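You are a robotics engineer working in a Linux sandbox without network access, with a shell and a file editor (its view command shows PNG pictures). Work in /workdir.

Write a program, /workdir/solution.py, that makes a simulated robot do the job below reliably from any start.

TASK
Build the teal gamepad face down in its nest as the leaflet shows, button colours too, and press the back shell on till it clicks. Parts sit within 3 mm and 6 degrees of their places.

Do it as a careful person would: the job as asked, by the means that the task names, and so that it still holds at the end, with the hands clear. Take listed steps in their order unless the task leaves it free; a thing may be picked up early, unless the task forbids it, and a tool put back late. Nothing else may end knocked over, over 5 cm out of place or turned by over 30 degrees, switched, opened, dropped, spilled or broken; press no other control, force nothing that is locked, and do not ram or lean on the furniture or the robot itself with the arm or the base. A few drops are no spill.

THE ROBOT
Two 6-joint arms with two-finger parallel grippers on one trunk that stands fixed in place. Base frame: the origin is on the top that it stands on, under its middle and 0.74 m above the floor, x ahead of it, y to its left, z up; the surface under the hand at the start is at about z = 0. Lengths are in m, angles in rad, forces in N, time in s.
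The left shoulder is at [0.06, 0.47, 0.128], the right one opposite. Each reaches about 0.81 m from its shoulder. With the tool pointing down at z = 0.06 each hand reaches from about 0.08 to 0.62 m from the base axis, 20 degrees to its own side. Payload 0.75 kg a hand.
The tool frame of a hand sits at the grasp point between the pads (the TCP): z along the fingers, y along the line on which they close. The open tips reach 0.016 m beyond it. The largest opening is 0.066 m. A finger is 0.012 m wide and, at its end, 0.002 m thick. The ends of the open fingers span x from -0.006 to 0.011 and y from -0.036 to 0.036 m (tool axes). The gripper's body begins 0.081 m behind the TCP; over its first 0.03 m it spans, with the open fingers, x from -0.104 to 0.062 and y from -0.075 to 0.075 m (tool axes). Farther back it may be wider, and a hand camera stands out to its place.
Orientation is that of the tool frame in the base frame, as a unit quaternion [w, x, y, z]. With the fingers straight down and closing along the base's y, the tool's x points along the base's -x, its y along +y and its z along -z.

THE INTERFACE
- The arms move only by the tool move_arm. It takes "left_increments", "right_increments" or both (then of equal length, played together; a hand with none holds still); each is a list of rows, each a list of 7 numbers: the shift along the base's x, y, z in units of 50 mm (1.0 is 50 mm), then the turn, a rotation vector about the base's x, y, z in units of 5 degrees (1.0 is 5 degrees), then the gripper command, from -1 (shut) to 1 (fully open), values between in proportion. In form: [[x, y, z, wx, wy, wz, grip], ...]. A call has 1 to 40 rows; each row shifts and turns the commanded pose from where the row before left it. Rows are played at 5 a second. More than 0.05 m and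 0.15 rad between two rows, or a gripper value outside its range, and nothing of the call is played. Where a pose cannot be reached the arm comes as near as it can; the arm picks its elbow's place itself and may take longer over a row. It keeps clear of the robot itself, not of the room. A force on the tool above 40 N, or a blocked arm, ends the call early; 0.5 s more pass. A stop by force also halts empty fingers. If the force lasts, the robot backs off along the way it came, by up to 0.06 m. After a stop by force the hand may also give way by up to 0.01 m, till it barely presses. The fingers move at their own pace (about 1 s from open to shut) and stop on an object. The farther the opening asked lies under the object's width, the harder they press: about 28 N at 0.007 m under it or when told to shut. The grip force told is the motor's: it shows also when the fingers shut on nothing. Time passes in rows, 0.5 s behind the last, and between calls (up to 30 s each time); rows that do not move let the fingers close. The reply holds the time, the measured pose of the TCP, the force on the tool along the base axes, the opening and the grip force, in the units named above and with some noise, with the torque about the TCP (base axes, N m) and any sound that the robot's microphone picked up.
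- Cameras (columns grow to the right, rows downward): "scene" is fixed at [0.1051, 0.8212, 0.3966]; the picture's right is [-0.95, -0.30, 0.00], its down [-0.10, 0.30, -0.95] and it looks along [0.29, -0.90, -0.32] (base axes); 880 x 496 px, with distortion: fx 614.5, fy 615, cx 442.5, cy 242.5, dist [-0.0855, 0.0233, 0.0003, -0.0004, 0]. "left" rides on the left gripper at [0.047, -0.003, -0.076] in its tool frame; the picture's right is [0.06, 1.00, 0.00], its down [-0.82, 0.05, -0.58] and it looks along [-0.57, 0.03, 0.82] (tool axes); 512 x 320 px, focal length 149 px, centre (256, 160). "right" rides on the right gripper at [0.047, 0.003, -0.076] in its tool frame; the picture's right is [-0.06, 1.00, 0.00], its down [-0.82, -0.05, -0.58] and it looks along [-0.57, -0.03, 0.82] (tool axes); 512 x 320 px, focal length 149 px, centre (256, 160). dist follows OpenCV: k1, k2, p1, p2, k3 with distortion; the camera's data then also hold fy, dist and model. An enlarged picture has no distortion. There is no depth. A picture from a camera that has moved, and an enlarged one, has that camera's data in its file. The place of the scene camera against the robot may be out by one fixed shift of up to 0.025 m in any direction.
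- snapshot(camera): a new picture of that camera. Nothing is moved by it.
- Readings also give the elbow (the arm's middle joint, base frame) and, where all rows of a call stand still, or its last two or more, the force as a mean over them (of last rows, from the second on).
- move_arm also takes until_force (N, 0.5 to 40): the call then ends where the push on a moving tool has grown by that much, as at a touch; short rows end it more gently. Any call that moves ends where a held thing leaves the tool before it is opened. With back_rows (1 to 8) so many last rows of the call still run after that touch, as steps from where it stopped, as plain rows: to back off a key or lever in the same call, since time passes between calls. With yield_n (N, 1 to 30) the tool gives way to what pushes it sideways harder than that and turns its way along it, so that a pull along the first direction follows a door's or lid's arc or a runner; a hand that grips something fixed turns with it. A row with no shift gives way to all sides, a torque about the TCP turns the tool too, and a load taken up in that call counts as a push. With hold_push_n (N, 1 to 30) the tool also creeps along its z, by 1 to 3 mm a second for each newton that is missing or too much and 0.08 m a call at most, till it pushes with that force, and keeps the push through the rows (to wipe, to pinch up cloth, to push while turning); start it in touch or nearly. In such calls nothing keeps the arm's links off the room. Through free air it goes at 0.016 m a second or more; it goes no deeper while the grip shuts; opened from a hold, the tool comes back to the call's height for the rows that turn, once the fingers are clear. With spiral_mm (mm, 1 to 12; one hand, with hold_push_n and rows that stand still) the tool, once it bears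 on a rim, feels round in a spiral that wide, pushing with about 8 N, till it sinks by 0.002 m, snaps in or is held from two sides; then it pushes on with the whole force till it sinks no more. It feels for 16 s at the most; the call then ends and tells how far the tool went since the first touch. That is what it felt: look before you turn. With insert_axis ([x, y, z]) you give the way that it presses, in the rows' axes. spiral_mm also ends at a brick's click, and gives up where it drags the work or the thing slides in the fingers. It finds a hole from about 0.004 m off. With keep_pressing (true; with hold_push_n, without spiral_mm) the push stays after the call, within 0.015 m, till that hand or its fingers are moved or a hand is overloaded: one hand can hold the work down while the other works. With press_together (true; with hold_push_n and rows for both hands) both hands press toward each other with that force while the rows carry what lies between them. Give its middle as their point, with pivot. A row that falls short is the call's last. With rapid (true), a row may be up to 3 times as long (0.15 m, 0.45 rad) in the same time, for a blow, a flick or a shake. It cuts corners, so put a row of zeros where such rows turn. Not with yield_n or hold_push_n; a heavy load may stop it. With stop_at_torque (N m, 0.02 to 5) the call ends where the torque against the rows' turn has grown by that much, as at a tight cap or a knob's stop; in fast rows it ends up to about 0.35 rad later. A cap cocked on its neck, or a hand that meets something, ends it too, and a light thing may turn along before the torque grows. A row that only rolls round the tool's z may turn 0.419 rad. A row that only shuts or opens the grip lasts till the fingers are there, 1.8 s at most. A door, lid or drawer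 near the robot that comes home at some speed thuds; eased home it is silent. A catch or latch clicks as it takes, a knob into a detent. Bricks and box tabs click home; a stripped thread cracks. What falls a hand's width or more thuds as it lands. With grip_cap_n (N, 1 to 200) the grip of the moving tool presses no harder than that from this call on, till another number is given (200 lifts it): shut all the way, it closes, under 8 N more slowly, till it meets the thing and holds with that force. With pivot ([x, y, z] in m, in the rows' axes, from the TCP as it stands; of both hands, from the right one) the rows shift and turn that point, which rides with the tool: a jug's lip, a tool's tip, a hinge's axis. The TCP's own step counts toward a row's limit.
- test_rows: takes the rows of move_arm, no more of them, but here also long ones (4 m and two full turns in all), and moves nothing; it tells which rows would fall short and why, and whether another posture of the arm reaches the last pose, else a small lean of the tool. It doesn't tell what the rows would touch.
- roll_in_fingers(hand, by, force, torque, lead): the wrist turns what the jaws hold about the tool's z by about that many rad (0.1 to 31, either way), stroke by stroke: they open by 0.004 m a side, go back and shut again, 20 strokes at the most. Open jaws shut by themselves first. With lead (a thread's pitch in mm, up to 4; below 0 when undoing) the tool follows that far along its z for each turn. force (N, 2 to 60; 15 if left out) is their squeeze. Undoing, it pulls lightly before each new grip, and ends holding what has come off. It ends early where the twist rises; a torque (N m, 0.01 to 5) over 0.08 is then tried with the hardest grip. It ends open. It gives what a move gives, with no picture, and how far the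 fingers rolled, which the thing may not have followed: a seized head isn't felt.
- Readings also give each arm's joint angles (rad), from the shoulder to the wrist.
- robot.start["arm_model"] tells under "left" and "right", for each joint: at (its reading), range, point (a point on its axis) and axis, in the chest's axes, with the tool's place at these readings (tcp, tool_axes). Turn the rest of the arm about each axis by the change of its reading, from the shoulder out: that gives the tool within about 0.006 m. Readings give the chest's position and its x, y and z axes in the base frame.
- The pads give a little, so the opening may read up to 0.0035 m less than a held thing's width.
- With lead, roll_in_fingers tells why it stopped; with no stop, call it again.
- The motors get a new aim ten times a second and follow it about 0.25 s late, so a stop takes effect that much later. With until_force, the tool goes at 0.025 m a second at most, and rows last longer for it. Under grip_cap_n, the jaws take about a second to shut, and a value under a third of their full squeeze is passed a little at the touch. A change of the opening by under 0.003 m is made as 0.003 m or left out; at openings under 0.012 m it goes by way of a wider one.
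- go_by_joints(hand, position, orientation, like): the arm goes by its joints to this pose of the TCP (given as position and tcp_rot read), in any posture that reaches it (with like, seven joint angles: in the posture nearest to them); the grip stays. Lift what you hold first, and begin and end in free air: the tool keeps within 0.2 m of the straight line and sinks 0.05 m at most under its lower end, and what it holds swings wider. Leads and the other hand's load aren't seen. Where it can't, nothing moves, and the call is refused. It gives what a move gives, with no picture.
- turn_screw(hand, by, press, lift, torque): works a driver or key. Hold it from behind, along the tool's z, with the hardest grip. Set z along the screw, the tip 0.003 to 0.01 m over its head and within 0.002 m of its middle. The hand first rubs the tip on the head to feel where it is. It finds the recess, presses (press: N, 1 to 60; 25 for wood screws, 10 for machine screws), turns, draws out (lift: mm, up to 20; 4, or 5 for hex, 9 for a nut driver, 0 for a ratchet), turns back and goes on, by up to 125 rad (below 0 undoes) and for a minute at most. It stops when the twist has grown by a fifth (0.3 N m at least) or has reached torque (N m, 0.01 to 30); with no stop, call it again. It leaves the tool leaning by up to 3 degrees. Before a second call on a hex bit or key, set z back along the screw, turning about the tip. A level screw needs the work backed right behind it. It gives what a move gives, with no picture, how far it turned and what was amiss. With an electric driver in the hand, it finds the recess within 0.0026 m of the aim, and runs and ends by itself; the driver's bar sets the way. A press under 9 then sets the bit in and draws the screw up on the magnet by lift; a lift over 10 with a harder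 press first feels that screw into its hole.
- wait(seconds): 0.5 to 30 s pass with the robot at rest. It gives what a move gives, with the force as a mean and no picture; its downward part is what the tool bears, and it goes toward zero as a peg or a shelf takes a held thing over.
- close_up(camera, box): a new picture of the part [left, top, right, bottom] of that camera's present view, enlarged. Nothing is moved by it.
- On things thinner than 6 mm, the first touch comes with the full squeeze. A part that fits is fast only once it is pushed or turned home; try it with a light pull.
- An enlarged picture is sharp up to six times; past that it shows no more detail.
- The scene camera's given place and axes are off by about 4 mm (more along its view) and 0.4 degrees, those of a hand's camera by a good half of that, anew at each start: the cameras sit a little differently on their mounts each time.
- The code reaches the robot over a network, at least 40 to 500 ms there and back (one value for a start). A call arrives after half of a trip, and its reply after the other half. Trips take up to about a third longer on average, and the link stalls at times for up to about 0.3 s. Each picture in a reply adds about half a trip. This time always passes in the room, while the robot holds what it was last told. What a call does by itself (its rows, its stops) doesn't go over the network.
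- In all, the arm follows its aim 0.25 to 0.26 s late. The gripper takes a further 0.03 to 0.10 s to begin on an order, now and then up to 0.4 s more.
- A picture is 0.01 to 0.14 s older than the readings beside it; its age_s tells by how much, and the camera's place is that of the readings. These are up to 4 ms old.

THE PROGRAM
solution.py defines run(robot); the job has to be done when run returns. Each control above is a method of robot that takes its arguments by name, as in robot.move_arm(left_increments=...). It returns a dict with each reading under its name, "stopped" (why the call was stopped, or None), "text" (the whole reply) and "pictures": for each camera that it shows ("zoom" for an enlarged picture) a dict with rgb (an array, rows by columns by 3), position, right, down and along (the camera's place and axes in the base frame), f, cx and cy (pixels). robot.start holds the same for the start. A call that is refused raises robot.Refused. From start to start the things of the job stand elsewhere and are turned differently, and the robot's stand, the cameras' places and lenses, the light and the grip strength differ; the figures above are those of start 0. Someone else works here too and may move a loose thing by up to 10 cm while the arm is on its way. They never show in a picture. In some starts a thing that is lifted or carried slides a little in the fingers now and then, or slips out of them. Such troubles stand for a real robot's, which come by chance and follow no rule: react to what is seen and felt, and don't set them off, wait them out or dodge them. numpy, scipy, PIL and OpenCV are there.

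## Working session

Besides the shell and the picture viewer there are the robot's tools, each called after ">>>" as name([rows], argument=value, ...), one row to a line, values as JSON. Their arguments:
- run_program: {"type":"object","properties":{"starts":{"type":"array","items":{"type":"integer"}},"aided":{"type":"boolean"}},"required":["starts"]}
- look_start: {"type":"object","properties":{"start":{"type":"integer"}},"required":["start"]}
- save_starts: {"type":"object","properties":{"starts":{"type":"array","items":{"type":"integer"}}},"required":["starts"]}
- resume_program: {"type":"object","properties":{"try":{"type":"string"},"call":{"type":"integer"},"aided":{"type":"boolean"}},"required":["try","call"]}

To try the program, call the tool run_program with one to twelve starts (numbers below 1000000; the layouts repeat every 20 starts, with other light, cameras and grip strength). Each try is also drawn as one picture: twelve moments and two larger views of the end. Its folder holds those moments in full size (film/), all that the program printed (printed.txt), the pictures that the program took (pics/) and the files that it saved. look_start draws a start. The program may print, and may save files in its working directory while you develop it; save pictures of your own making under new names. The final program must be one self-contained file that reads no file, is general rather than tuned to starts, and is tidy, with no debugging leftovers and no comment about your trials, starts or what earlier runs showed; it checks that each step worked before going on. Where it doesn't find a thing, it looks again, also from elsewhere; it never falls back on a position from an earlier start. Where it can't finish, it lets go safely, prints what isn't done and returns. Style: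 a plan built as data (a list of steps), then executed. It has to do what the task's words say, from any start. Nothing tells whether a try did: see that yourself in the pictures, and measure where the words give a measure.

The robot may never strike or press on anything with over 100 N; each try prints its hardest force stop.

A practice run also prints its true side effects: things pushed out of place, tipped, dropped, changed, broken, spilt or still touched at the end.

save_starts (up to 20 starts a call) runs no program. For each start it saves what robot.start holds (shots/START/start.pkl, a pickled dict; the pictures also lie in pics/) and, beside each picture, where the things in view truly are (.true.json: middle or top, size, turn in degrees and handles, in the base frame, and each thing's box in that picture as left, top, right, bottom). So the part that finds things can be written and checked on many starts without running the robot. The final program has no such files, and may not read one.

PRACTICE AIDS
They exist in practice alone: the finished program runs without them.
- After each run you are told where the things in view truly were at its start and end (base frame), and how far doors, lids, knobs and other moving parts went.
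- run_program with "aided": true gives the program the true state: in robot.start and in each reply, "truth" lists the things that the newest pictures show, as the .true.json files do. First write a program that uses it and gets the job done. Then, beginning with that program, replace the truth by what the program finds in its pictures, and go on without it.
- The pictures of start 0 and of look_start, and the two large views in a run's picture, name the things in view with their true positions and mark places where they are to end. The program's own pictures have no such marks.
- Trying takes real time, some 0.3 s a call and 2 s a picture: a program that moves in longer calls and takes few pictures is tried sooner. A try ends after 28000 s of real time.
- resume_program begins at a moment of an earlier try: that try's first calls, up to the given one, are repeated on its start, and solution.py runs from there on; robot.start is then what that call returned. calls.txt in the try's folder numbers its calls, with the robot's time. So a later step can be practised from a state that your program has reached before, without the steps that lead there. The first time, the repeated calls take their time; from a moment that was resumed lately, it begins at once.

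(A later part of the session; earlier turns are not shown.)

View /workdir/v/a.png

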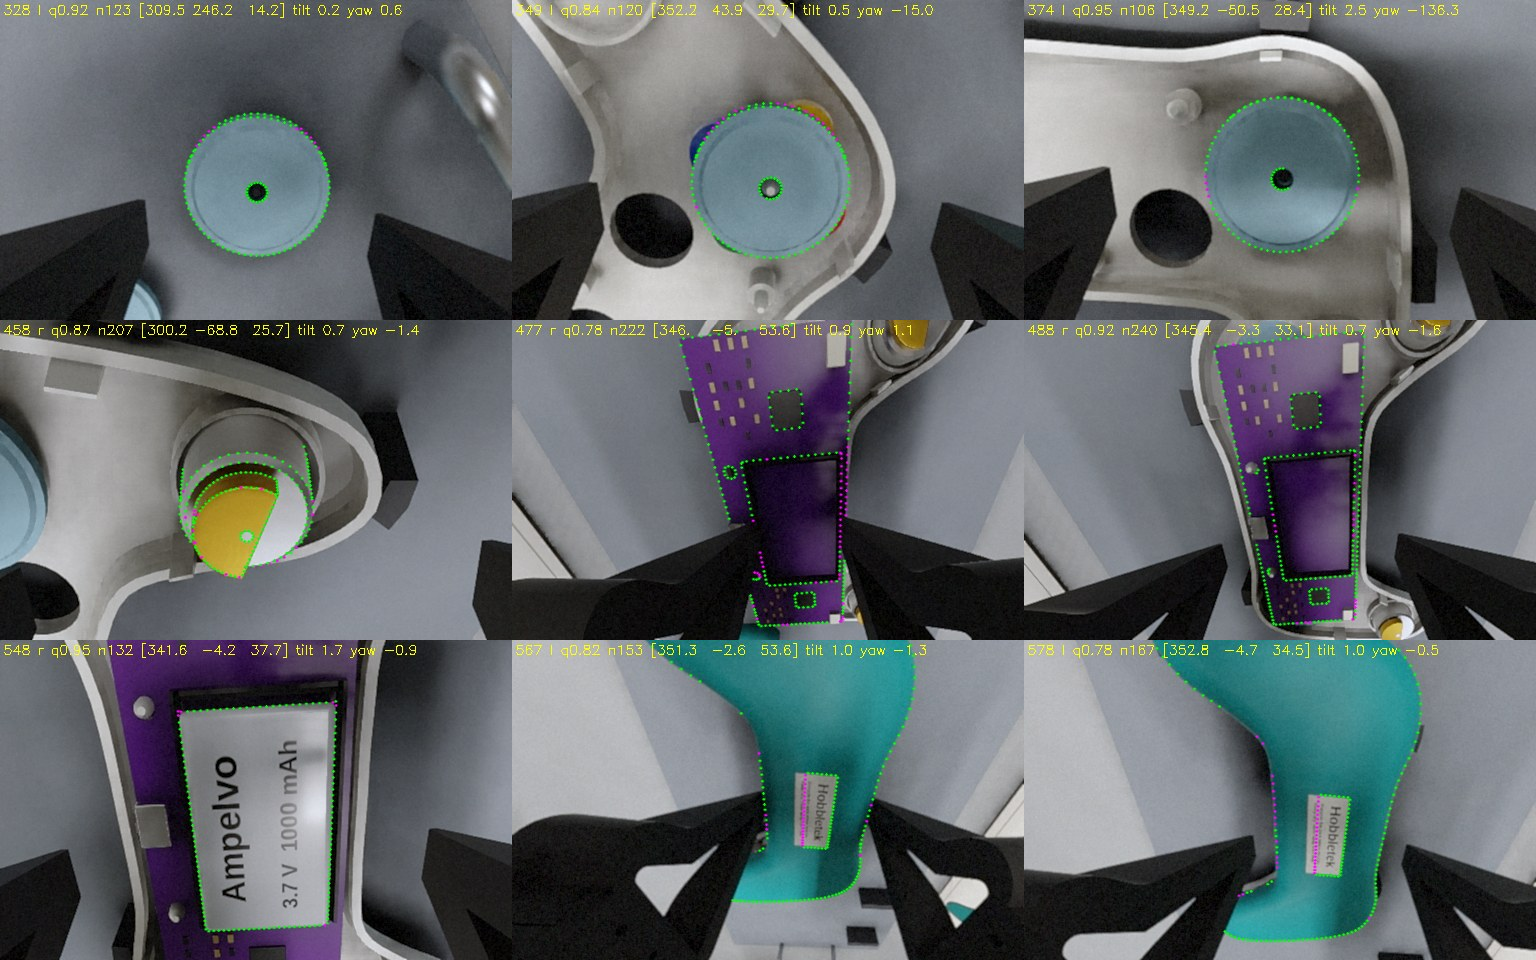

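```bash
cd /workdir; ls; ls dev src; wc -l src/*; cat src/p1_geometry.py src/p2_models.py
```

```text
dev
mont.py
pics
runs
shots
solution.py
src
start0
v
dev:
a1.py
a2.py
a3.py
a4.py
ba.pkl
ba.py
base0.py
build.sh
dv.py
e1.py
e2.py
e3.py
e4.py
e5.py
ed.py
j1.py
j10.py
j2.py
j3.py
j4.py
j5.py
j6.py
j7.py
j8.py
j9.py
kin.py
lv.py
old_p6.py
pf.py
rect.py
replay.py
show.py
t1.py
t2.py
t3.py
t4.py
t5.py
t6.py
wrap.py
x1.py
x2.py
x3.py
x4.py
x5.py

src:
p1_geometry.py
p2_models.py
p3_vision.py
p4_arms.py
p5_planning.py
p6_bench.py
p7_job.py
  185 src/p1_geometry.py
  209 src/p2_models.py
  294 src/p3_vision.py
  227 src/p4_arms.py
  328 src/p5_planning.py
  145 src/p6_bench.py
  324 src/p7_job.py
 1712 total
"""Build the teal gamepad in its nest, as its leaflet shows.

Lengths are in mm. A pose is a 4x4 matrix in the base frame. Every part has a small
model (convex pieces and edges) that is fitted to enlarged hand camera pictures. The
arms are calibrated on the front shell, grasps are planned against a height map of the
bench, and each part is measured in the fingers before it is set in and checked after.
"""
from copy import copy
from dataclasses import dataclass
from functools import lru_cache
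from itertools import chain, permutations

import cv2
import numpy as np
from scipy.interpolate import CubicSpline
from scipy.optimize import least_squares
from scipy.spatial import ConvexHull
from scipy.spatial.transform import Rotation

X, Y, Z = np.eye(3)


class Trouble(Exception):
    """A step did not work out; the message says how."""


# ----------------------------------------------------------------------------- geometry

def pose_of(shift=(0, 0, 0), turn=(0, 0, 0)):
    """The pose with this shift and rotation vector (rad); both may be stacks."""
    shift, turn = np.broadcast_arrays(np.asarray(shift, float), np.asarray(turn, float))
    pose = np.zeros(shift.shape[:-1] + (4, 4))
    turns = Rotation.from_rotvec(turn.reshape(-1, 3).copy()).as_matrix()
    pose[..., :3, :3] = turns.reshape(shift.shape[:-1] + (3, 3))
    pose[..., :3, 3] = shift
    pose[..., 3, 3] = 1
    return pose


def turned(axis, degrees):
    return pose_of(turn=np.radians(np.asarray(degrees, float))[..., None] * axis)


def pose_from_axes(axes, place):
    """The pose whose x, y and z axes are the given (rounded) rows."""
    u, _, v = np.linalg.svd(np.array(axes, float).T)
    pose = pose_of(place)
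    pose[:3, :3] = u @ v
    return pose


inv = np.linalg.inv


def apply(pose, points):
    return np.asarray(points, float) @ pose[:3, :3].T + pose[:3, 3]


def unit(v):
    return v / np.maximum(np.linalg.norm(v, axis=-1, keepdims=True), 1e-9)


def norm(v):
    return float(np.linalg.norm(v))


def moved(pose, step):
    """The pose shifted by step[:3] and turned about its own origin by step[3:], in base axes."""
    new = pose_of(pose[:3, 3] + step[:3], step[3:])
    new[:3, :3] = new[:3, :3] @ pose[:3, :3]
    return new


def raised(pose, height):
    return pose_of(height * Z) @ pose


def gap(pose, start):
    """The step that moves start to pose."""
    turn = Rotation.from_matrix(pose[:3, :3] @ start[:3, :3].T).as_rotvec()
    return np.r_[pose[:3, 3] - start[:3, 3], turn]


def tilt_of(pose):
    return np.degrees(np.arccos(np.clip(pose[..., 2, 2], -1, 1)))


def heading_of(direction):
    return np.degrees(np.arctan2(direction[1], direction[0]))


def angle_about(axis, a, b):
    """The signed angle from a to b, seen along the axis."""
    along = (a @ axis) * (b @ axis)
    return np.arctan2(np.cross(a, b) @ axis, (a * b).sum(-1) - along)


def grid(xs, ys, z=0.0):
    return np.array([(x, y, z) for x in xs for y in ys], float)


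def circle(radius, centre=(0, 0), corners=40):
    angle = np.arange(corners) * 2 * np.pi / corners
    return np.c_[np.cos(angle), np.sin(angle)] * radius + centre


def rectangle(half_x, half_y, centre=(0, 0)):
    return np.array([(1, 1), (-1, 1), (-1, -1), (1, -1)]) * [half_x, half_y] + np.array(centre, float)


def plus_sign(reach, half, centre=(0, 0)):
    arm = np.array([(reach, -half), (reach, half), (half, half)], float)
    quarter = np.array([(0, 1), (-1, 0)])
    return np.vstack([arm @ np.linalg.matrix_power(quarter, k) for k in range(4)]) + centre


def rings_of(outline, levels):
    """Copies of a counter-clockwise outline, one for each (inset, height)."""
    along = unit(np.roll(outline, -1, 0) - outline)
    out = np.c_[along[:, 1], -along[:, 0]]
    before = np.roll(out, 1, 0)
    mitre = (out + before) / (1 + (out * before).sum(1, keepdims=True))
    return np.array([np.c_[outline - inset * mitre, np.full(len(outline), z)] for inset, z in levels])


class Solid:
    """A convex piece; `coloured` tells whether it shows its part's colour."""

    def __init__(self, points, coloured=True):
        points = np.reshape(points, (-1, 3)).astype(float)
        hull = ConvexHull(points)
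        self.points = points[hull.vertices]
        self.planes = np.unique(hull.equations.round(4), axis=0)
        self.coloured = coloured

    def span(self, origin, rays):
        """Where origin + t * ray enters and leaves the piece; it enters later if it misses."""
        slope = rays @ self.planes[:, :3].T
        slope = np.where(abs(slope) < 1e-9, 1e-9, slope)
        t = -(origin @ self.planes[:, :3].T + self.planes[:, 3]) / slope
        return np.where(slope < 0, t, -np.inf).max(-1), np.where(slope > 0, t, np.inf).min(-1)


def prism(outline, low, high, coloured=True):
    return Solid(rings_of(outline, [(0, low), (0, high)]), coloured)


def colour_key(rgb):
    """Weights of red, green and blue that answer to this colour and not to grey."""
    chroma = np.array(rgb, float) - np.mean(rgb)
    return unit(chroma)


LIGHT = np.ones(3) / 3
EDGE = np.dtype([("at", float, 3), ("along", float, 3), ("upper", float, 3), ("lower", float, 3),
                 ("key", float, 3), ("signed", bool), ("ridge", bool)])


def edges_of(outline, levels, key, ridges=(), signed=True, outlines=True, spacing=1.2):
    """Sample points on the edges of a body lofted through the levels.

    An edge counts where it is part of the body's outline, and the rings named in `ridges`
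    also wherever the face above them shows. Across a signed edge the key falls outward.
    """
    rings = rings_of(outline, levels)
    forward = np.roll(rings, -1, 1) - rings
    upward = rings[1:] - rings[:-1]
    sides = unit(np.cross(forward[:-1], upward))
    faces = np.concatenate([[-Z + 0 * rings[0]], sides, [Z + 0 * rings[0]]])
    lines = [(rings[k], forward[k], faces[k + 1], faces[k], k in ridges)
             for k in range(len(rings)) if outlines or k in ridges]
    if outlines:
        lines += [(rings[k], upward[k], np.roll(sides[k], 1, 0), sides[k], False) for k in range(len(sides))]
    samples = []
    for starts, runs, uppers, lowers, ridge in lines:
        for start, run, upper, lower in zip(starts, runs, uppers, lowers):
            count = max(1, round(norm(run) / spacing))
            samples += [(start + run * (k + 0.5) / count, unit(run), upper, lower, key, signed, ridge)
                        for k in range(count)]
    return np.array(samples, EDGE)


def marking(outline, height, key, spacing=1.2):
    """The border of a flat patch that faces up."""
    return edges_of(outline, [(0, height)], key, ridges=[0], outlines=False, spacing=spacing)


# ------------------------------------------------------------------------------- models

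@dataclass(eq=False)
class Model:
    """The shape and looks of a thing, with its origin in the middle of its underside."""
    solids: list
    edges: np.ndarray
    colour: object = None       # (hue, hue tolerance, least saturation), "dark" or "light"

    def __post_init__(self):
        self.points = np.vstack([solid.points for solid in self.solids])
        self.middle = (self.points.min(0) + self.points.max(0)) / 2
        self.radius = np.linalg.norm(self.points - self.middle, axis=1).max()
        self.surface = np.vstack([self.points, self.edges["at"][::4]])
        tinted = np.vstack([solid.points for solid in self.solids if solid.coloured])
        self.spot = (tinted.min(0) + tinted.max(0)) / 2     # the middle of the coloured pieces
        self.area = ConvexHull(tinted[:, :2]).volume

    def corners(self, pose, spare):
        """Points around the thing, for framing a picture."""
        low, high = self.points.min(0) - spare * (X + Y), self.points.max(0) + spare * (X + Y)
        return apply(pose, np.vstack([grid((low[0], high[0]), (low[1], high[1]), z) for z in (low[2], high[2])]))


BOARD_TOP, FLOOR, RIM, TAB_TOP = 6.0, 25.0, 33.0, 42.0
PCB_SEAT, PCB_THICK, FRAME_TOP, STICK_LENGTH, STAND_TOP = 34.0, 1.6, 5.6, 25.0, 32.0
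CLUSTER, CROSS_HOLE = np.array([0.0, 48.0]), np.array([0.0, -48.0])
BUTTON_HOLES = {"far": (13, 48), "left": (0, 61), "near": (-13, 48), "right": (0, 35)}
CUPS = [(-51, 65), (-51, -65)]
HALF_OUTLINE = np.array([
    (24.11, 0), (24.16, 11.57), (24.65, 24.49), (26.72, 34.36), (28.64, 45.34), (26.87, 56.14),
    (22.04, 64.51), (13.03, 71.19), (-0.87, 76.2), (-14.76, 78.94), (-32.63, 81.66), (-50.55, 82.71),
    (-61.41, 81.74), (-68.88, 78.06), (-74.04, 68.67), (-70.37, 59.32), (-62.05, 52.3), (-51.92, 46.98),
    (-42.18, 41.08), (-35.6, 33.44), (-34.3, 22.49), (-33.99, 10.58), (-34.17, 0)])
BUTTON_COLOURS = {"red": ((200, 25, 25), (0, 14, 0.55)), "yellow": ((230, 180, 10), (47, 12, 0.6)),
                  "green": ((25, 160, 65), (138, 20, 0.5)), "blue": ((20, 80, 200), (219, 16, 0.55))}
TEAL = (177, 14, 0.45)


def gamepad_outline(corners):
    loop = np.vstack([HALF_OUTLINE, HALF_OUTLINE[-2:0:-1] * [1, -1], HALF_OUTLINE[:1]])
    length = np.r_[0, np.cumsum(np.linalg.norm(np.diff(loop, axis=0), axis=1))]
    return CubicSpline(length, loop, bc_type="periodic")(np.arange(corners) * length[-1] / corners)


def gamepad_pieces(levels):
    """A body with the gamepad's outline, as a waist and two handles of three pieces each."""
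    outline = gamepad_outline(160)
    rings = rings_of(outline, [(inset + 0.4, z) for inset, z in levels])
    x, y = outline.T
    regions = [abs(y) < 25]
    for out in (y, -y):
        regions += [(out > 21) & (out < 38), (out > 34) & (x > -43), (out > 34) & (x < -38)]
    return [Solid(rings[:, region]) for region in regions]


def front_shell_model():
    """The front shell; its frame is also the work board's, with z = 0 on the bench."""
    holes = [circle(5.6, centre, 24) for centre in BUTTON_HOLES.values()]
    holes += [circle(10.2, (-17, y), 32) for y in (20, -20)] + [plus_sign(13.27, 4.77, CROSS_HOLE)]
    edges = [marking(hole[::-1], FLOOR, LIGHT, 2) for hole in holes]
    edges.append(marking(gamepad_outline(220), RIM, LIGHT, 3))
    return Model(gamepad_pieces([(0, 22), (0, FLOOR)]), np.concatenate(edges), "light")


def shell_fittings():
    """What stands on the front shell's floor, and the nest around it."""
    def wall(outline, thickness, top):
        rings = rings_of(outline, [(0, FLOOR), (thickness, FLOOR), (0, top), (thickness, top)])
        return [Solid(rings[:, [k - 1, k]]) for k in range(len(outline))]

    solids = wall(gamepad_outline(56), 2.2, RIM) + [prism(circle(2, CLUSTER, 8), FLOOR, 33.5),
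                                                   prism(circle(3, (-25.5, 0), 8), FLOOR, PCB_SEAT)]
    for side in (1, -1):
        solids += wall(circle(13.5, (-51, 65 * side), 12), 1.8, 31)
        solids += [prism(circle(3.5, (13, 24 * side), 8), FLOOR, PCB_SEAT),
                   prism(circle(2, (13, 24 * side), 8), PCB_SEAT, 41)]
        for half, (x, y), low, high in [((1, 4), (25, 43), FLOOR, TAB_TOP), ((4, 1.5), (-21, 76), FLOOR, TAB_TOP),
                                        ((3.5, 2.5), (-44.5, 46), FLOOR, TAB_TOP), ((3, 6), (32, 45), 0, 31),
                                        ((8, 3.5), (-24, 84), 0, 31), ((3, 5.5), (-78, 68), 0, 31)]:
            solids.append(prism(rectangle(*half, (x, y * side)), low, high))
    return solids


def board_fittings():
    """The work board with its handles, the pads' pedestals and the main board's stands."""
    solids = [prism(rectangle(130, 310), 0, BOARD_TOP)]
    solids += [prism(rectangle(54, 5, (0, y)), BOARD_TOP, 44) for y in (300, -300)]
    solids += [prism(circle(12, (-45, y), 12), BOARD_TOP, 14) for y in (190, 250)]
    solids += [prism(rectangle(23, 4, (80, y)), BOARD_TOP, STAND_TOP) for y in (-140, -230)]
    return solids


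def button_model(name):
    rgb, colour = BUTTON_COLOURS[name]
    levels = [(2.7, 0), (1.7, 1), (1.7, 9), (0, 9), (0, 13)]
    solids = [Solid(rings_of(circle(7, corners=24), part)) for part in (levels[:3], levels[3:])]
    return Model(solids, edges_of(circle(7), levels, colour_key(rgb), ridges=[4], spacing=0.8), colour)


def cross_model(lifted):
    """A disc on four arms; the arms stand out from their shadow only once it is lifted."""
    solids = [prism(circle(15, corners=24), 9, 13), prism(rectangle(13, 4.5), 0, 9),
              prism(rectangle(4.5, 13), 0, 9), prism(circle(2, corners=12), 13, 17)]
    nub = edges_of(circle(2, corners=20), [(0, 13), (0, 16)], LIGHT, signed=False, spacing=0.6)
    edges = [edges_of(circle(15, corners=72), [(0, 9), (0, 13)], LIGHT, ridges=[1], signed=False), nub[nub["at"][:, 2] < 16]]
    if lifted:
        edges.append(edges_of(plus_sign(13, 4.5), [(0, 0), (0, 9)], -LIGHT, spacing=0.5))
    return Model(solids, np.concatenate(edges), "dark")


def pad_model():
    key = colour_key((140, 190, 215)) + LIGHT / 2
    edges = [edges_of(circle(17.5, corners=72), [(0, 0), (0, 3)], key, ridges=[1]),
             marking(circle(2.5, corners=20)[::-1], 3.1, key)]
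    return Model([prism(circle(17.5, corners=24), 0, 3)], np.concatenate(edges), (196, 12, 0.17))


def motor_model():
    """A steel can under a brass weight that lies toward x."""
    key = colour_key((190, 140, 30))
    angle = np.radians(np.linspace(-103.5, 103.5, 21))
    weight = 8.6 * np.c_[np.cos(angle), np.sin(angle)]
    can = [(1, 0), (0, 1), (0, 15), (1, 16)]
    edges = [edges_of(circle(11, corners=48), can, LIGHT, ridges=[0, 2, 3], signed=False),
             edges_of(weight, [(0, 16.5), (0, 20.7)], key, ridges=[1], spacing=0.9),
             marking(circle(1.1, corners=10)[::-1], 21, key)]
    solids = [Solid(rings_of(circle(11, corners=24), can), False), prism(weight, 16.5, 20.7)]
    return Model(solids, np.concatenate(edges), (41, 14, 0.5))


def main_board_model():
    """The main board, with z = 0 on its underside; the thumbsticks hang below."""
    key = colour_key((105, 30, 135))
    plate, frame = rectangle(24, 60), rectangle(17.3, 27.3, (-4, 0))
    edges = [edges_of(plate, [(0, 0), (0, PCB_THICK)], key, spacing=2.5),
             edges_of(frame, [(0, PCB_THICK), (0, FRAME_TOP)], -key, spacing=2.5)]
    solids = [prism(plate, 0, PCB_THICK)]
    walls = rings_of(frame, [(0, PCB_THICK), (2, PCB_THICK), (0, FRAME_TOP), (0.7, FRAME_TOP)])
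    solids += [Solid(walls[:, [k - 1, k]], False) for k in range(4)]
    for side in (1, -1):
        edges += [marking(circle(2.3, (19, 24 * side), 10)[::-1], PCB_THICK, key),
                  marking(rectangle(5, 5, (-4, 41 * side))[::-1], PCB_THICK + 1, key, 2.5)]
        solids += [prism(rectangle(2.5, 3.5, (-19.5, 54 * side)), PCB_THICK, 5, False),
                   prism(rectangle(5, 5, (-4, 41 * side)), PCB_THICK, PCB_THICK + 1, False),
                   prism(rectangle(8, 8, (-11, 20 * side)), -7, 0, False),
                   prism(circle(8.5, (-11, 20 * side), 12), -STICK_LENGTH, -21, False),
                   prism(circle(4, (-11, 20 * side), 8), -21, -7, False)]
    solids.append(prism(rectangle(3.5, 5, (21, 0)), PCB_THICK, 4.8, False))
    return Model(solids, np.concatenate(edges), (282, 22, 0.4))


def battery_model():
    """Only its top looks light; the sides mirror the bench."""
    outline = rectangle(14.55, 24.55)
    edges = edges_of(outline, [(0, 0.6), (0, 8.5)], LIGHT, ridges=[1], signed=False)
    return Model([prism(rectangle(15, 25), 0, 8.2, False), prism(outline, 8.2, 9)], edges, "light")


def back_shell_model():
    key = colour_key((10, 150, 145))
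    profile = [(0.3, 0), (0.3, 7), (1.7, 11.4), (3.4, 14.5), (6.6, 17.1), (10.5, 18)]
    edges = [edges_of(gamepad_outline(160), profile, key, spacing=4),
             marking(rectangle(7, 20.7, (-5, 0))[::-1], 18, key, 2)]
    return Model(gamepad_pieces(profile), np.concatenate(edges), TEAL)


LEAFLET_LEAN = turned(Y, -62)
DIAMOND = np.array([230.0, 51.0, 0.0])      # the middle of the four buttons in the second panel
DIAMOND_SPOTS = {"far": (8, -2), "left": (1.1, 9.9), "near": (-7.5, 1.5), "right": (-1.5, -9.5)}


def leaflet_model():
    """The sheet, with x up along it from the middle of its foot, known by its view from above."""
    drawing = pose_of((64, -101, 0)) @ np.diag([0.667, 0.667, 1, 1])
    edges = [marking(0.667 * gamepad_outline(120) + drawing[:2, 3], 0, -LIGHT, 3),
             marking(rectangle(150, 210, (150, 0)), 0, LIGHT, 12)]
    return Model([Solid(apply(drawing, solid.points)) for solid in gamepad_pieces([(0, -1), (0, 0)])],
                 np.concatenate(edges), (172, 16, 0.45))


def leaflet_stand():
    return [Solid(np.vstack([grid((0, 300), (-210, 210), -0.5), grid((91,), (-210, 210), -170)]))]


def finger_points(opening, side, backs):
    """Corners of one finger at these distances from its tip, in the hand's frame.

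    That frame has the tool's axes, and its origin midway between the very tips.
    """
    return np.array([[(x, side * (opening / 2 + y), -back) for x, y in
                      [(4.6 + 0.215 * back, 0.085 * back), (4.6 + 0.215 * back, 1.8 + 0.41 * back),
                       (-4.6 - 0.335 * back, 1.8 + 0.5 * back), (-4.6 - 0.335 * back, 0.085 * back)]]
                     for back in backs])


@lru_cache(None)
def fingers_model(opening):
    """Both fingers, with the edges near their tips that stand out against the bench."""
    samples, solids = [], []
    for side in (1, -1):
        tip, low, high, root = finger_points(opening, side, (0, 22, 35, 88))
        solids += [Solid([tip, root]), prism(rectangle(22, 24, (-7, side * (opening / 2 + 38))), -80, -46)]
        for start, end in [(tip[3], tip[0]), (tip[1], low[1]), (high[3], tip[3])]:
            samples += [(start + (end - start) * k, -side * unit(end - start), X - Z, -X + Z, -LIGHT, True, False)
                        for k in np.linspace(0.12, 0.88, 16)]
    return Model(solids, np.array(samples, EDGE))
```

```bash
cd /workdir; cat src/p3_vision.py
```

```text
# ------------------------------------------------------------------------------- vision

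class View:
    """A picture with its camera's pose, and the things that may hide others in it."""

    def __init__(self, picture, camera, balance, fingers):
        self.rgb = picture["rgb"].astype(np.float32) * balance.astype(np.float32)
        self.f, self.centre = picture["f"], np.array([picture["cx"], picture["cy"]])
        self.size = np.array(self.rgb.shape[1::-1])
        self.camera = camera
        self.fingers = self.covers = fingers        # lists of (solids, pose)
        self.blurs = {}

    def among(self, things):
        """The same view, knowing of these things as well."""
        def shows(points):
            pixels = self.project(points)
            return (pixels.max(0) > 0).all() and (pixels.min(0) < self.size).all()

        view = copy(self)
        view.covers = self.fingers + [([s for s in solids if shows(apply(pose, s.points))], pose) for solids, pose in things]
        return view

    def project(self, points):
        local = apply(inv(self.camera), points)
        return local[..., :2] / np.maximum(local[..., 2:], 1.0) * self.f + self.centre

    def scale_at(self, point):
        """Pixels per mm."""
        return self.f / max((point - self.camera[:3, 3]) @ self.camera[:3, 2], 1.0)

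    def point_at(self, pixel, height):
        """Where the line of sight through a pixel meets a level plane."""
        ray = self.camera[:3, :3] @ np.r_[(np.asarray(pixel) - self.centre) / self.f, 1]
        return self.camera[:3, 3] + ray * (height - self.camera[2, 3]) / min(ray[2], -1e-3)

    def inside(self, pixels, margin=2):
        return ((pixels > margin) & (pixels < self.size - margin)).all(-1)

    def sample(self, pixels, blur=0, image=None):
        if image is None:
            if blur not in self.blurs:
                self.blurs[blur] = cv2.GaussianBlur(self.rgb, (0, 0), blur) if blur else self.rgb
            image = self.blurs[blur]
        at = (pixels - 0.5).astype(np.float32)
        return cv2.remap(image, at[..., 0], at[..., 1], cv2.INTER_LINEAR, borderMode=cv2.BORDER_REPLICATE)

    def blocked(self, points, things, near=0.0, far=1.0):
        """Which lines of sight meet one of the things between these fractions of the way."""
        hit = np.zeros(len(points), bool)
        for solids, pose in things:
            eye = apply(inv(pose), self.camera[:3, 3])
            rays = apply(inv(pose), points) - eye
            for solid in solids:
                enter, leave = solid.span(eye, rays)
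                hit |= (enter < leave) & (enter < far) & (leave > near)
        return hit

    def silhouette(self, solids, pose, shrink=1.0, corner=(0, 0), shape=None, whole=False):
        """A picture that is 1 where the coloured pieces (or all of them) show."""
        image = np.zeros(shape or self.rgb.shape[:2], np.uint8)
        points = [apply(pose, solid.points) for solid in solids]
        eye = self.camera[:3, 3]
        order = sorted(range(len(solids)), key=lambda k: -norm(points[k].mean(0) - eye))
        for k in order:
            pixels = np.clip(self.project(points[k]) / shrink - corner - 0.5, -4000, 4000)
            hull = cv2.convexHull(np.round(pixels * 8).astype(np.int32))
            cv2.fillConvexPoly(image, hull, int(whole or solids[k].coloured), shift=3)
        return image

    def covered(self):
        mask = np.zeros(self.rgb.shape[:2], np.uint8)
        for solids, pose in self.fingers:
            mask |= self.silhouette(solids, pose, whole=True)
        return cv2.dilate(mask, np.ones((3, 3), np.uint8)) > 0

    def share(self, model, pose):
        """How much of a thing is in the picture and not hidden by others."""
        points = apply(pose, model.surface)
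        return (self.inside(self.project(points)) & ~self.blocked(points, self.covers, far=0.99)).mean()

    def grain(self, blur):
        """For each pixel, the doubled direction of the edge there as a vector of length 0 to 1."""
        image = 16 * np.sqrt(cv2.GaussianBlur(self.rgb, (0, 0), blur))
        dx, dy = (cv2.Sobel(image, -1, *order, scale=blur / 8) for order in ((1, 0), (0, 1)))
        xx, yy, xy = ((a * b).sum(2) for a, b in ((dx, dx), (dy, dy), (dx, dy)))
        return np.dstack([xx - yy, 2 * xy]) * (~self.covered() / (xx + yy + 20))[..., None]

    def likeness(self, model):
        """From -1 to 1 for each pixel: how much it looks like the model's colour."""
        rgb = cv2.GaussianBlur(self.rgb, (0, 0), 0.8)
        hue, saturation, value = cv2.split(cv2.cvtColor(rgb, cv2.COLOR_RGB2HSV))
        free = ~self.covered()
        if model.colour in ("dark", "light"):
            window = 5 * model.radius * self.scale_at(self.point_at(self.size / 2, 0))
            shrink = min(1, 21 / window)
            plain = np.where(free & (saturation < 0.3), value, np.median(value[free])).clip(0, 255).astype(np.uint8)
            ground = cv2.medianBlur(cv2.resize(plain, None, fx=shrink, fy=shrink, interpolation=cv2.INTER_AREA), 21)
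            ratio = np.log((value + 5) / (cv2.resize(ground, tuple(self.size)) + 5.0))
            score = (-ratio - 0.25) / 0.2 if model.colour == "dark" else (ratio - 0.12) / 0.1
            score = np.minimum(score, (0.2 * value + 12 - saturation * value) / 5)
        else:
            middle, tolerance, least = model.colour
            score = np.minimum((tolerance - abs((hue - middle + 180) % 360 - 180)) / 4, (saturation - least) / 0.06)
            score = np.minimum(score, (saturation * value - 14) / 5)
        return np.where(free, np.clip(score, -1, 1), 0).astype(np.float32)


def visible_edges(model, pose, view):
    """The model's edge samples that the view shows, and for each a direction across it."""
    edges = model.edges
    sight = apply(inv(pose), view.camera[:3, 3]) - edges["at"]
    upper, lower = ((edges[face] * sight).sum(1) > 0 for face in ("upper", "lower"))
    keep = np.where(edges["ridge"], upper | lower, upper != lower)
    keep &= upper | ((edges["upper"] * edges["lower"]).sum(1) > -0.99)
    edges, upper, sight = edges[keep], upper[keep], sight[keep]
    across = np.cross(edges["along"], np.where(upper[:, None], edges["upper"], -edges["lower"]))
    aside = unit(np.cross(edges["along"], sight))
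    aside *= np.sign((aside * across).sum(1, keepdims=True))
    beside = apply(pose, edges["at"] + 0.3 * aside + 0.8 * unit(sight))
    keep = view.inside(view.project(beside), 3)
    keep &= ~view.blocked(beside, [(model.solids, pose)] + view.covers)
    keep &= ~view.blocked(apply(pose, edges["at"] - 0.5 * aside + 1.5 * unit(sight)), view.covers)
    if model.colour == "dark":
        behind = view.blocked(apply(pose, edges["at"] + aside), [(model.solids, pose)] + view.fingers, far=9)
        keep &= ~(behind & edges["signed"])
    return edges[keep], aside[keep]


def match_edges(edges, aside, pose, view, reach):
    """For each edge sample: its normal in the picture, the edge found along it, and its strength."""
    pixels = view.project(apply(pose, edges["at"]))
    along = unit(view.project(apply(pose, edges["at"] + 0.1 * edges["along"])) - pixels)
    normal = np.c_[-along[:, 1], along[:, 0]]
    normal *= np.sign(((view.project(apply(pose, edges["at"] + 0.1 * aside)) - pixels) * normal).sum(1))[:, None]
    pace = max(0.5, reach / 10)
    offsets = np.arange(-np.ceil(reach / pace) - 3, np.ceil(reach / pace) + 4) * pace
    line = pixels[:, None] + normal[:, None] * offsets[:, None]
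    profile = sum(view.sample(line + k * pace * along[:, None], int(pace)) for k in (-3, 0, 3)) / 3
    brightness = np.clip(profile.mean((1, 2)) / 90, 0.45, 1)
    profile = (profile * edges["key"][:, None]).sum(2) / brightness[:, None]
    fall = profile[:, :-4] - profile[:, 4:]
    fall = np.where(edges["signed"][:, None], fall, abs(fall))
    offsets = offsets[2:-2]
    peak = (fall[:, 1:-1] >= fall[:, :-2]) & (fall[:, 1:-1] > fall[:, 2:])
    merit = peak * np.sqrt(np.maximum(fall[:, 1:-1], 0)) * np.exp(-0.5 * (offsets[1:-1] / reach) ** 2)
    best, rows = merit.argmax(1) + 1, np.arange(len(edges))
    before, top, after = (fall[rows, best + k] for k in (-1, 0, 1))
    offset = offsets[best] + pace * 0.5 * (before - after) / np.minimum(before - 2 * top + after, -1e-6)
    strength = np.clip((top - 3) / 9, 0, 1) * (merit.max(1) > 0)
    return normal, pixels + normal * np.clip(offset, -2 * reach, 2 * reach)[:, None], strength


FINE = (2.5, 1.5, 1, 0.6, 0.5)      # reaches of a fit that starts close


@dataclass
class Fit:
    pose: np.ndarray
    quality: float = 0.0    # the share of the edges in view that were found where the model has them
    count: int = 0          # edge samples in view
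    score: float = 0.0      # the quality, together with how well the colour fits


def belief(pose, shift, turn, axes=np.eye(3)):
    """A prior on a pose: spreads in mm and degrees, along and about the given axes (columns)."""
    weights = np.zeros((6, 6))
    weights[:3, :3] = axes.T / np.broadcast_to(shift, 3)[:, None]
    weights[3:, 3:] = axes.T / np.radians(np.broadcast_to(turn, 3))[:, None]
    return pose, weights.T @ weights


def refine(model, pose, view, reaches, prior):
    """Fit the model's edges to a view, looking as far (mm) as each reach says in turn."""
    expected, firmness = prior
    for reach in reaches:
        edges, aside = visible_edges(model, pose, view)
        if len(edges) < 8:
            return Fit(pose)
        scale = view.scale_at(apply(pose, model.middle))
        span = max(2.0, reach * scale)
        normal, target, strength = match_edges(edges, aside, pose, view, span)
        spread = max(0.5, span / 5)
        for _ in range(5):
            points = apply(pose, edges["at"])
            miss = ((target - view.project(points)) * normal).sum(1)
            local = apply(inv(view.camera), points)
            slope = np.c_[normal, -(normal * local[:, :2]).sum(1) / local[:, 2]] * view.f / local[:, 2:]
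            slope = slope @ view.camera[:3, :3].T
            slope = np.c_[slope, np.cross(points - pose[:3, 3], slope)]
            weight = strength / (1 + (miss / spread) ** 2) / spread ** 2 * min(1, 60 / len(edges))
            pull = slope.T @ (weight * miss) - firmness @ gap(pose, expected)
            pose = moved(pose, np.linalg.solve(firmness + slope.T @ (slope * weight[:, None]), pull))
    found = np.minimum(1, 2 * strength) * (abs(miss) < max(0.8, 0.2 * scale))
    return Fit(pose, found.mean(), len(edges))


def overlap(model, pose, view, likeness):
    """How well the model's colour shows where it should, and not around it; from 0 to 1."""
    shape = view.silhouette(model.solids, pose) > 0
    grow = max(3, int(4 * view.scale_at(apply(pose, model.middle))))
    around = (cv2.dilate(shape.astype(np.uint8), np.ones((2 * grow + 1,) * 2, np.uint8)) > 0) & ~shape
    inside, outside = ((region & (likeness > 0)).sum() / max(1, (region & (likeness != 0)).sum()) for region in (shape, around))
    return inside * (1 - outside)


def slide(model, poses, view, likeness, reach):
    """Slide each pose on its level, by up to `reach`, onto matching pixels; the best come first."""
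    middle = np.mean([apply(pose, model.middle) for pose in poses], axis=0)
    scale = view.scale_at(middle)
    shrink = max(1.0, model.radius * scale / 32)
    small = cv2.resize(likeness, None, fx=1 / shrink, fy=1 / shrink, interpolation=cv2.INTER_AREA)
    play = int(reach * scale / shrink) + 1
    half = int(1.6 * model.radius * scale / shrink) + 2
    results = []
    for pose in poses:
        centre = apply(pose, model.middle)
        pixel = view.project(centre)
        corner = np.round(pixel / shrink) - half
        shape = view.silhouette(model.solids, pose, shrink, corner, (2 * half, 2 * half)).astype(np.float32)
        window = cv2.warpAffine(small, np.c_[np.eye(2), play - corner], (2 * (half + play),) * 2,
                                flags=cv2.INTER_NEAREST, borderValue=-0.3)
        _, score, _, best = cv2.minMaxLoc(cv2.matchTemplate(window, shape, cv2.TM_CCORR))
        shift = view.point_at(pixel + (np.array(best) - play) * shrink, centre[2]) - centre
        results.append((score, pose_of(shift) @ pose))
    return [pose for _, pose in sorted(results, key=lambda result: -result[0])]


def snap(model, poses, view, grain, reach):
    """Slide each pose on its level, by up to `reach`, onto edges that run like its own; the best come first."""
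    results = []
    for pose in poses:
        edges, _ = visible_edges(model, pose, view)
        edges = edges[::len(edges) // 100 + 1]
        shifts = grid(*[np.linspace(-reach, reach, 2 * int(min(14, reach / 0.6)) + 1)] * 2)
        at = apply(pose, edges["at"])
        x, y = unit(view.project(apply(pose, edges["at"] + 0.1 * edges["along"])) - view.project(at)).T
        if len(edges) >= 8:
            scores = (view.sample(view.project(at + shifts[:, None]), image=grain) * np.c_[y * y - x * x, -2 * x * y]).sum(2)
            results.append((scores.mean(1).max(), pose_of(shifts[scores.mean(1).argmax()]) @ pose))
    return [pose for _, pose in sorted(results, key=lambda result: -result[0])]


def track(model, view, prior, reach, poses=None):
    """The best fit of a thing that should be within `reach` of the prior's pose, or of one of the poses."""
    expected = prior[0]
    grain = view.grain(max(1.0, 0.3 * view.scale_at(apply(expected, model.middle))))
    starts = [expected] + snap(model, [expected] if poses is None else poses, view, grain, reach)[:3]
    return max((refine(model, pose, view, FINE[1:], prior) for pose in starts), key=lambda fit: fit.quality)


def blobs(likeness):
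    """The middles (pixels) and areas of the patches that match."""
    _, _, stats, middles = cv2.connectedComponentsWithStats((likeness > 0).astype(np.uint8))
    return [(middle + 0.5, area) for middle, area in zip(middles[1:], stats[1:, cv2.CC_STAT_AREA]) if area >= 12]


def detect(model, view, guesses_at, shift=(8, 8, 3), turn=(8, 8, 12)):
    """Fits of the model to the patches of its colour in a view, the best first.

    `guesses_at` gives, for a pixel, groups of poses in which the thing might lie there.
    """
    scale = view.scale_at(view.point_at(view.size / 2, 0))
    closing = cv2.getStructuringElement(cv2.MORPH_ELLIPSE, (int(0.07 * model.radius * scale) * 2 + 1,) * 2)
    likeness = cv2.morphologyEx(view.likeness(model), cv2.MORPH_CLOSE, closing)
    grain = view.grain(max(1.0, 0.35 * scale))
    fits = []
    for pixel, area in blobs(likeness):
        if not 0.05 < area / view.scale_at(view.point_at(pixel, 15)) ** 2 / model.area < 4:
            continue
        tried = []
        for handicap, poses in guesses_at(pixel):
            for reach in (0.6, 0.25, 0.1):
                poses = slide(model, poses, view, likeness, reach * model.radius)[:max(4, len(poses) // 2)]
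            reaches = [reach for reach in (6, 4, *FINE) if reach < model.radius / 4]
            starts = [(pose, reaches) for pose in distinct(poses)]
            if model.radius < 40:
                starts += [(pose, FINE[2:]) for pose in snap(model, poses, view, grain, min(9, 0.6 * model.radius))[:1]]
            for pose, reaches in starts:
                fit = refine(model, pose, view, reaches, belief(pose, shift, turn))
                strayed = max(0, abs(gap(fit.pose, pose)[2]) / shift[2] - 1.5)
                fit.score = (fit.quality + overlap(model, fit.pose, view, likeness)) / 2 - handicap - 0.05 * strayed
                fit.score *= min(1, 0.3 + view.share(model, fit.pose))
                tried.append(fit)
        fits += sorted(tried, key=lambda fit: -fit.score)[:1]
    return sorted(fits, key=lambda fit: -fit.score)


def distinct(poses):
    """The first of the poses, and the first that is turned well away from it."""
    others = [pose for pose in poses if pose[:3, 0] @ poses[0][:3, 0] < 0]
    return poses[:1] + others[:1]
```

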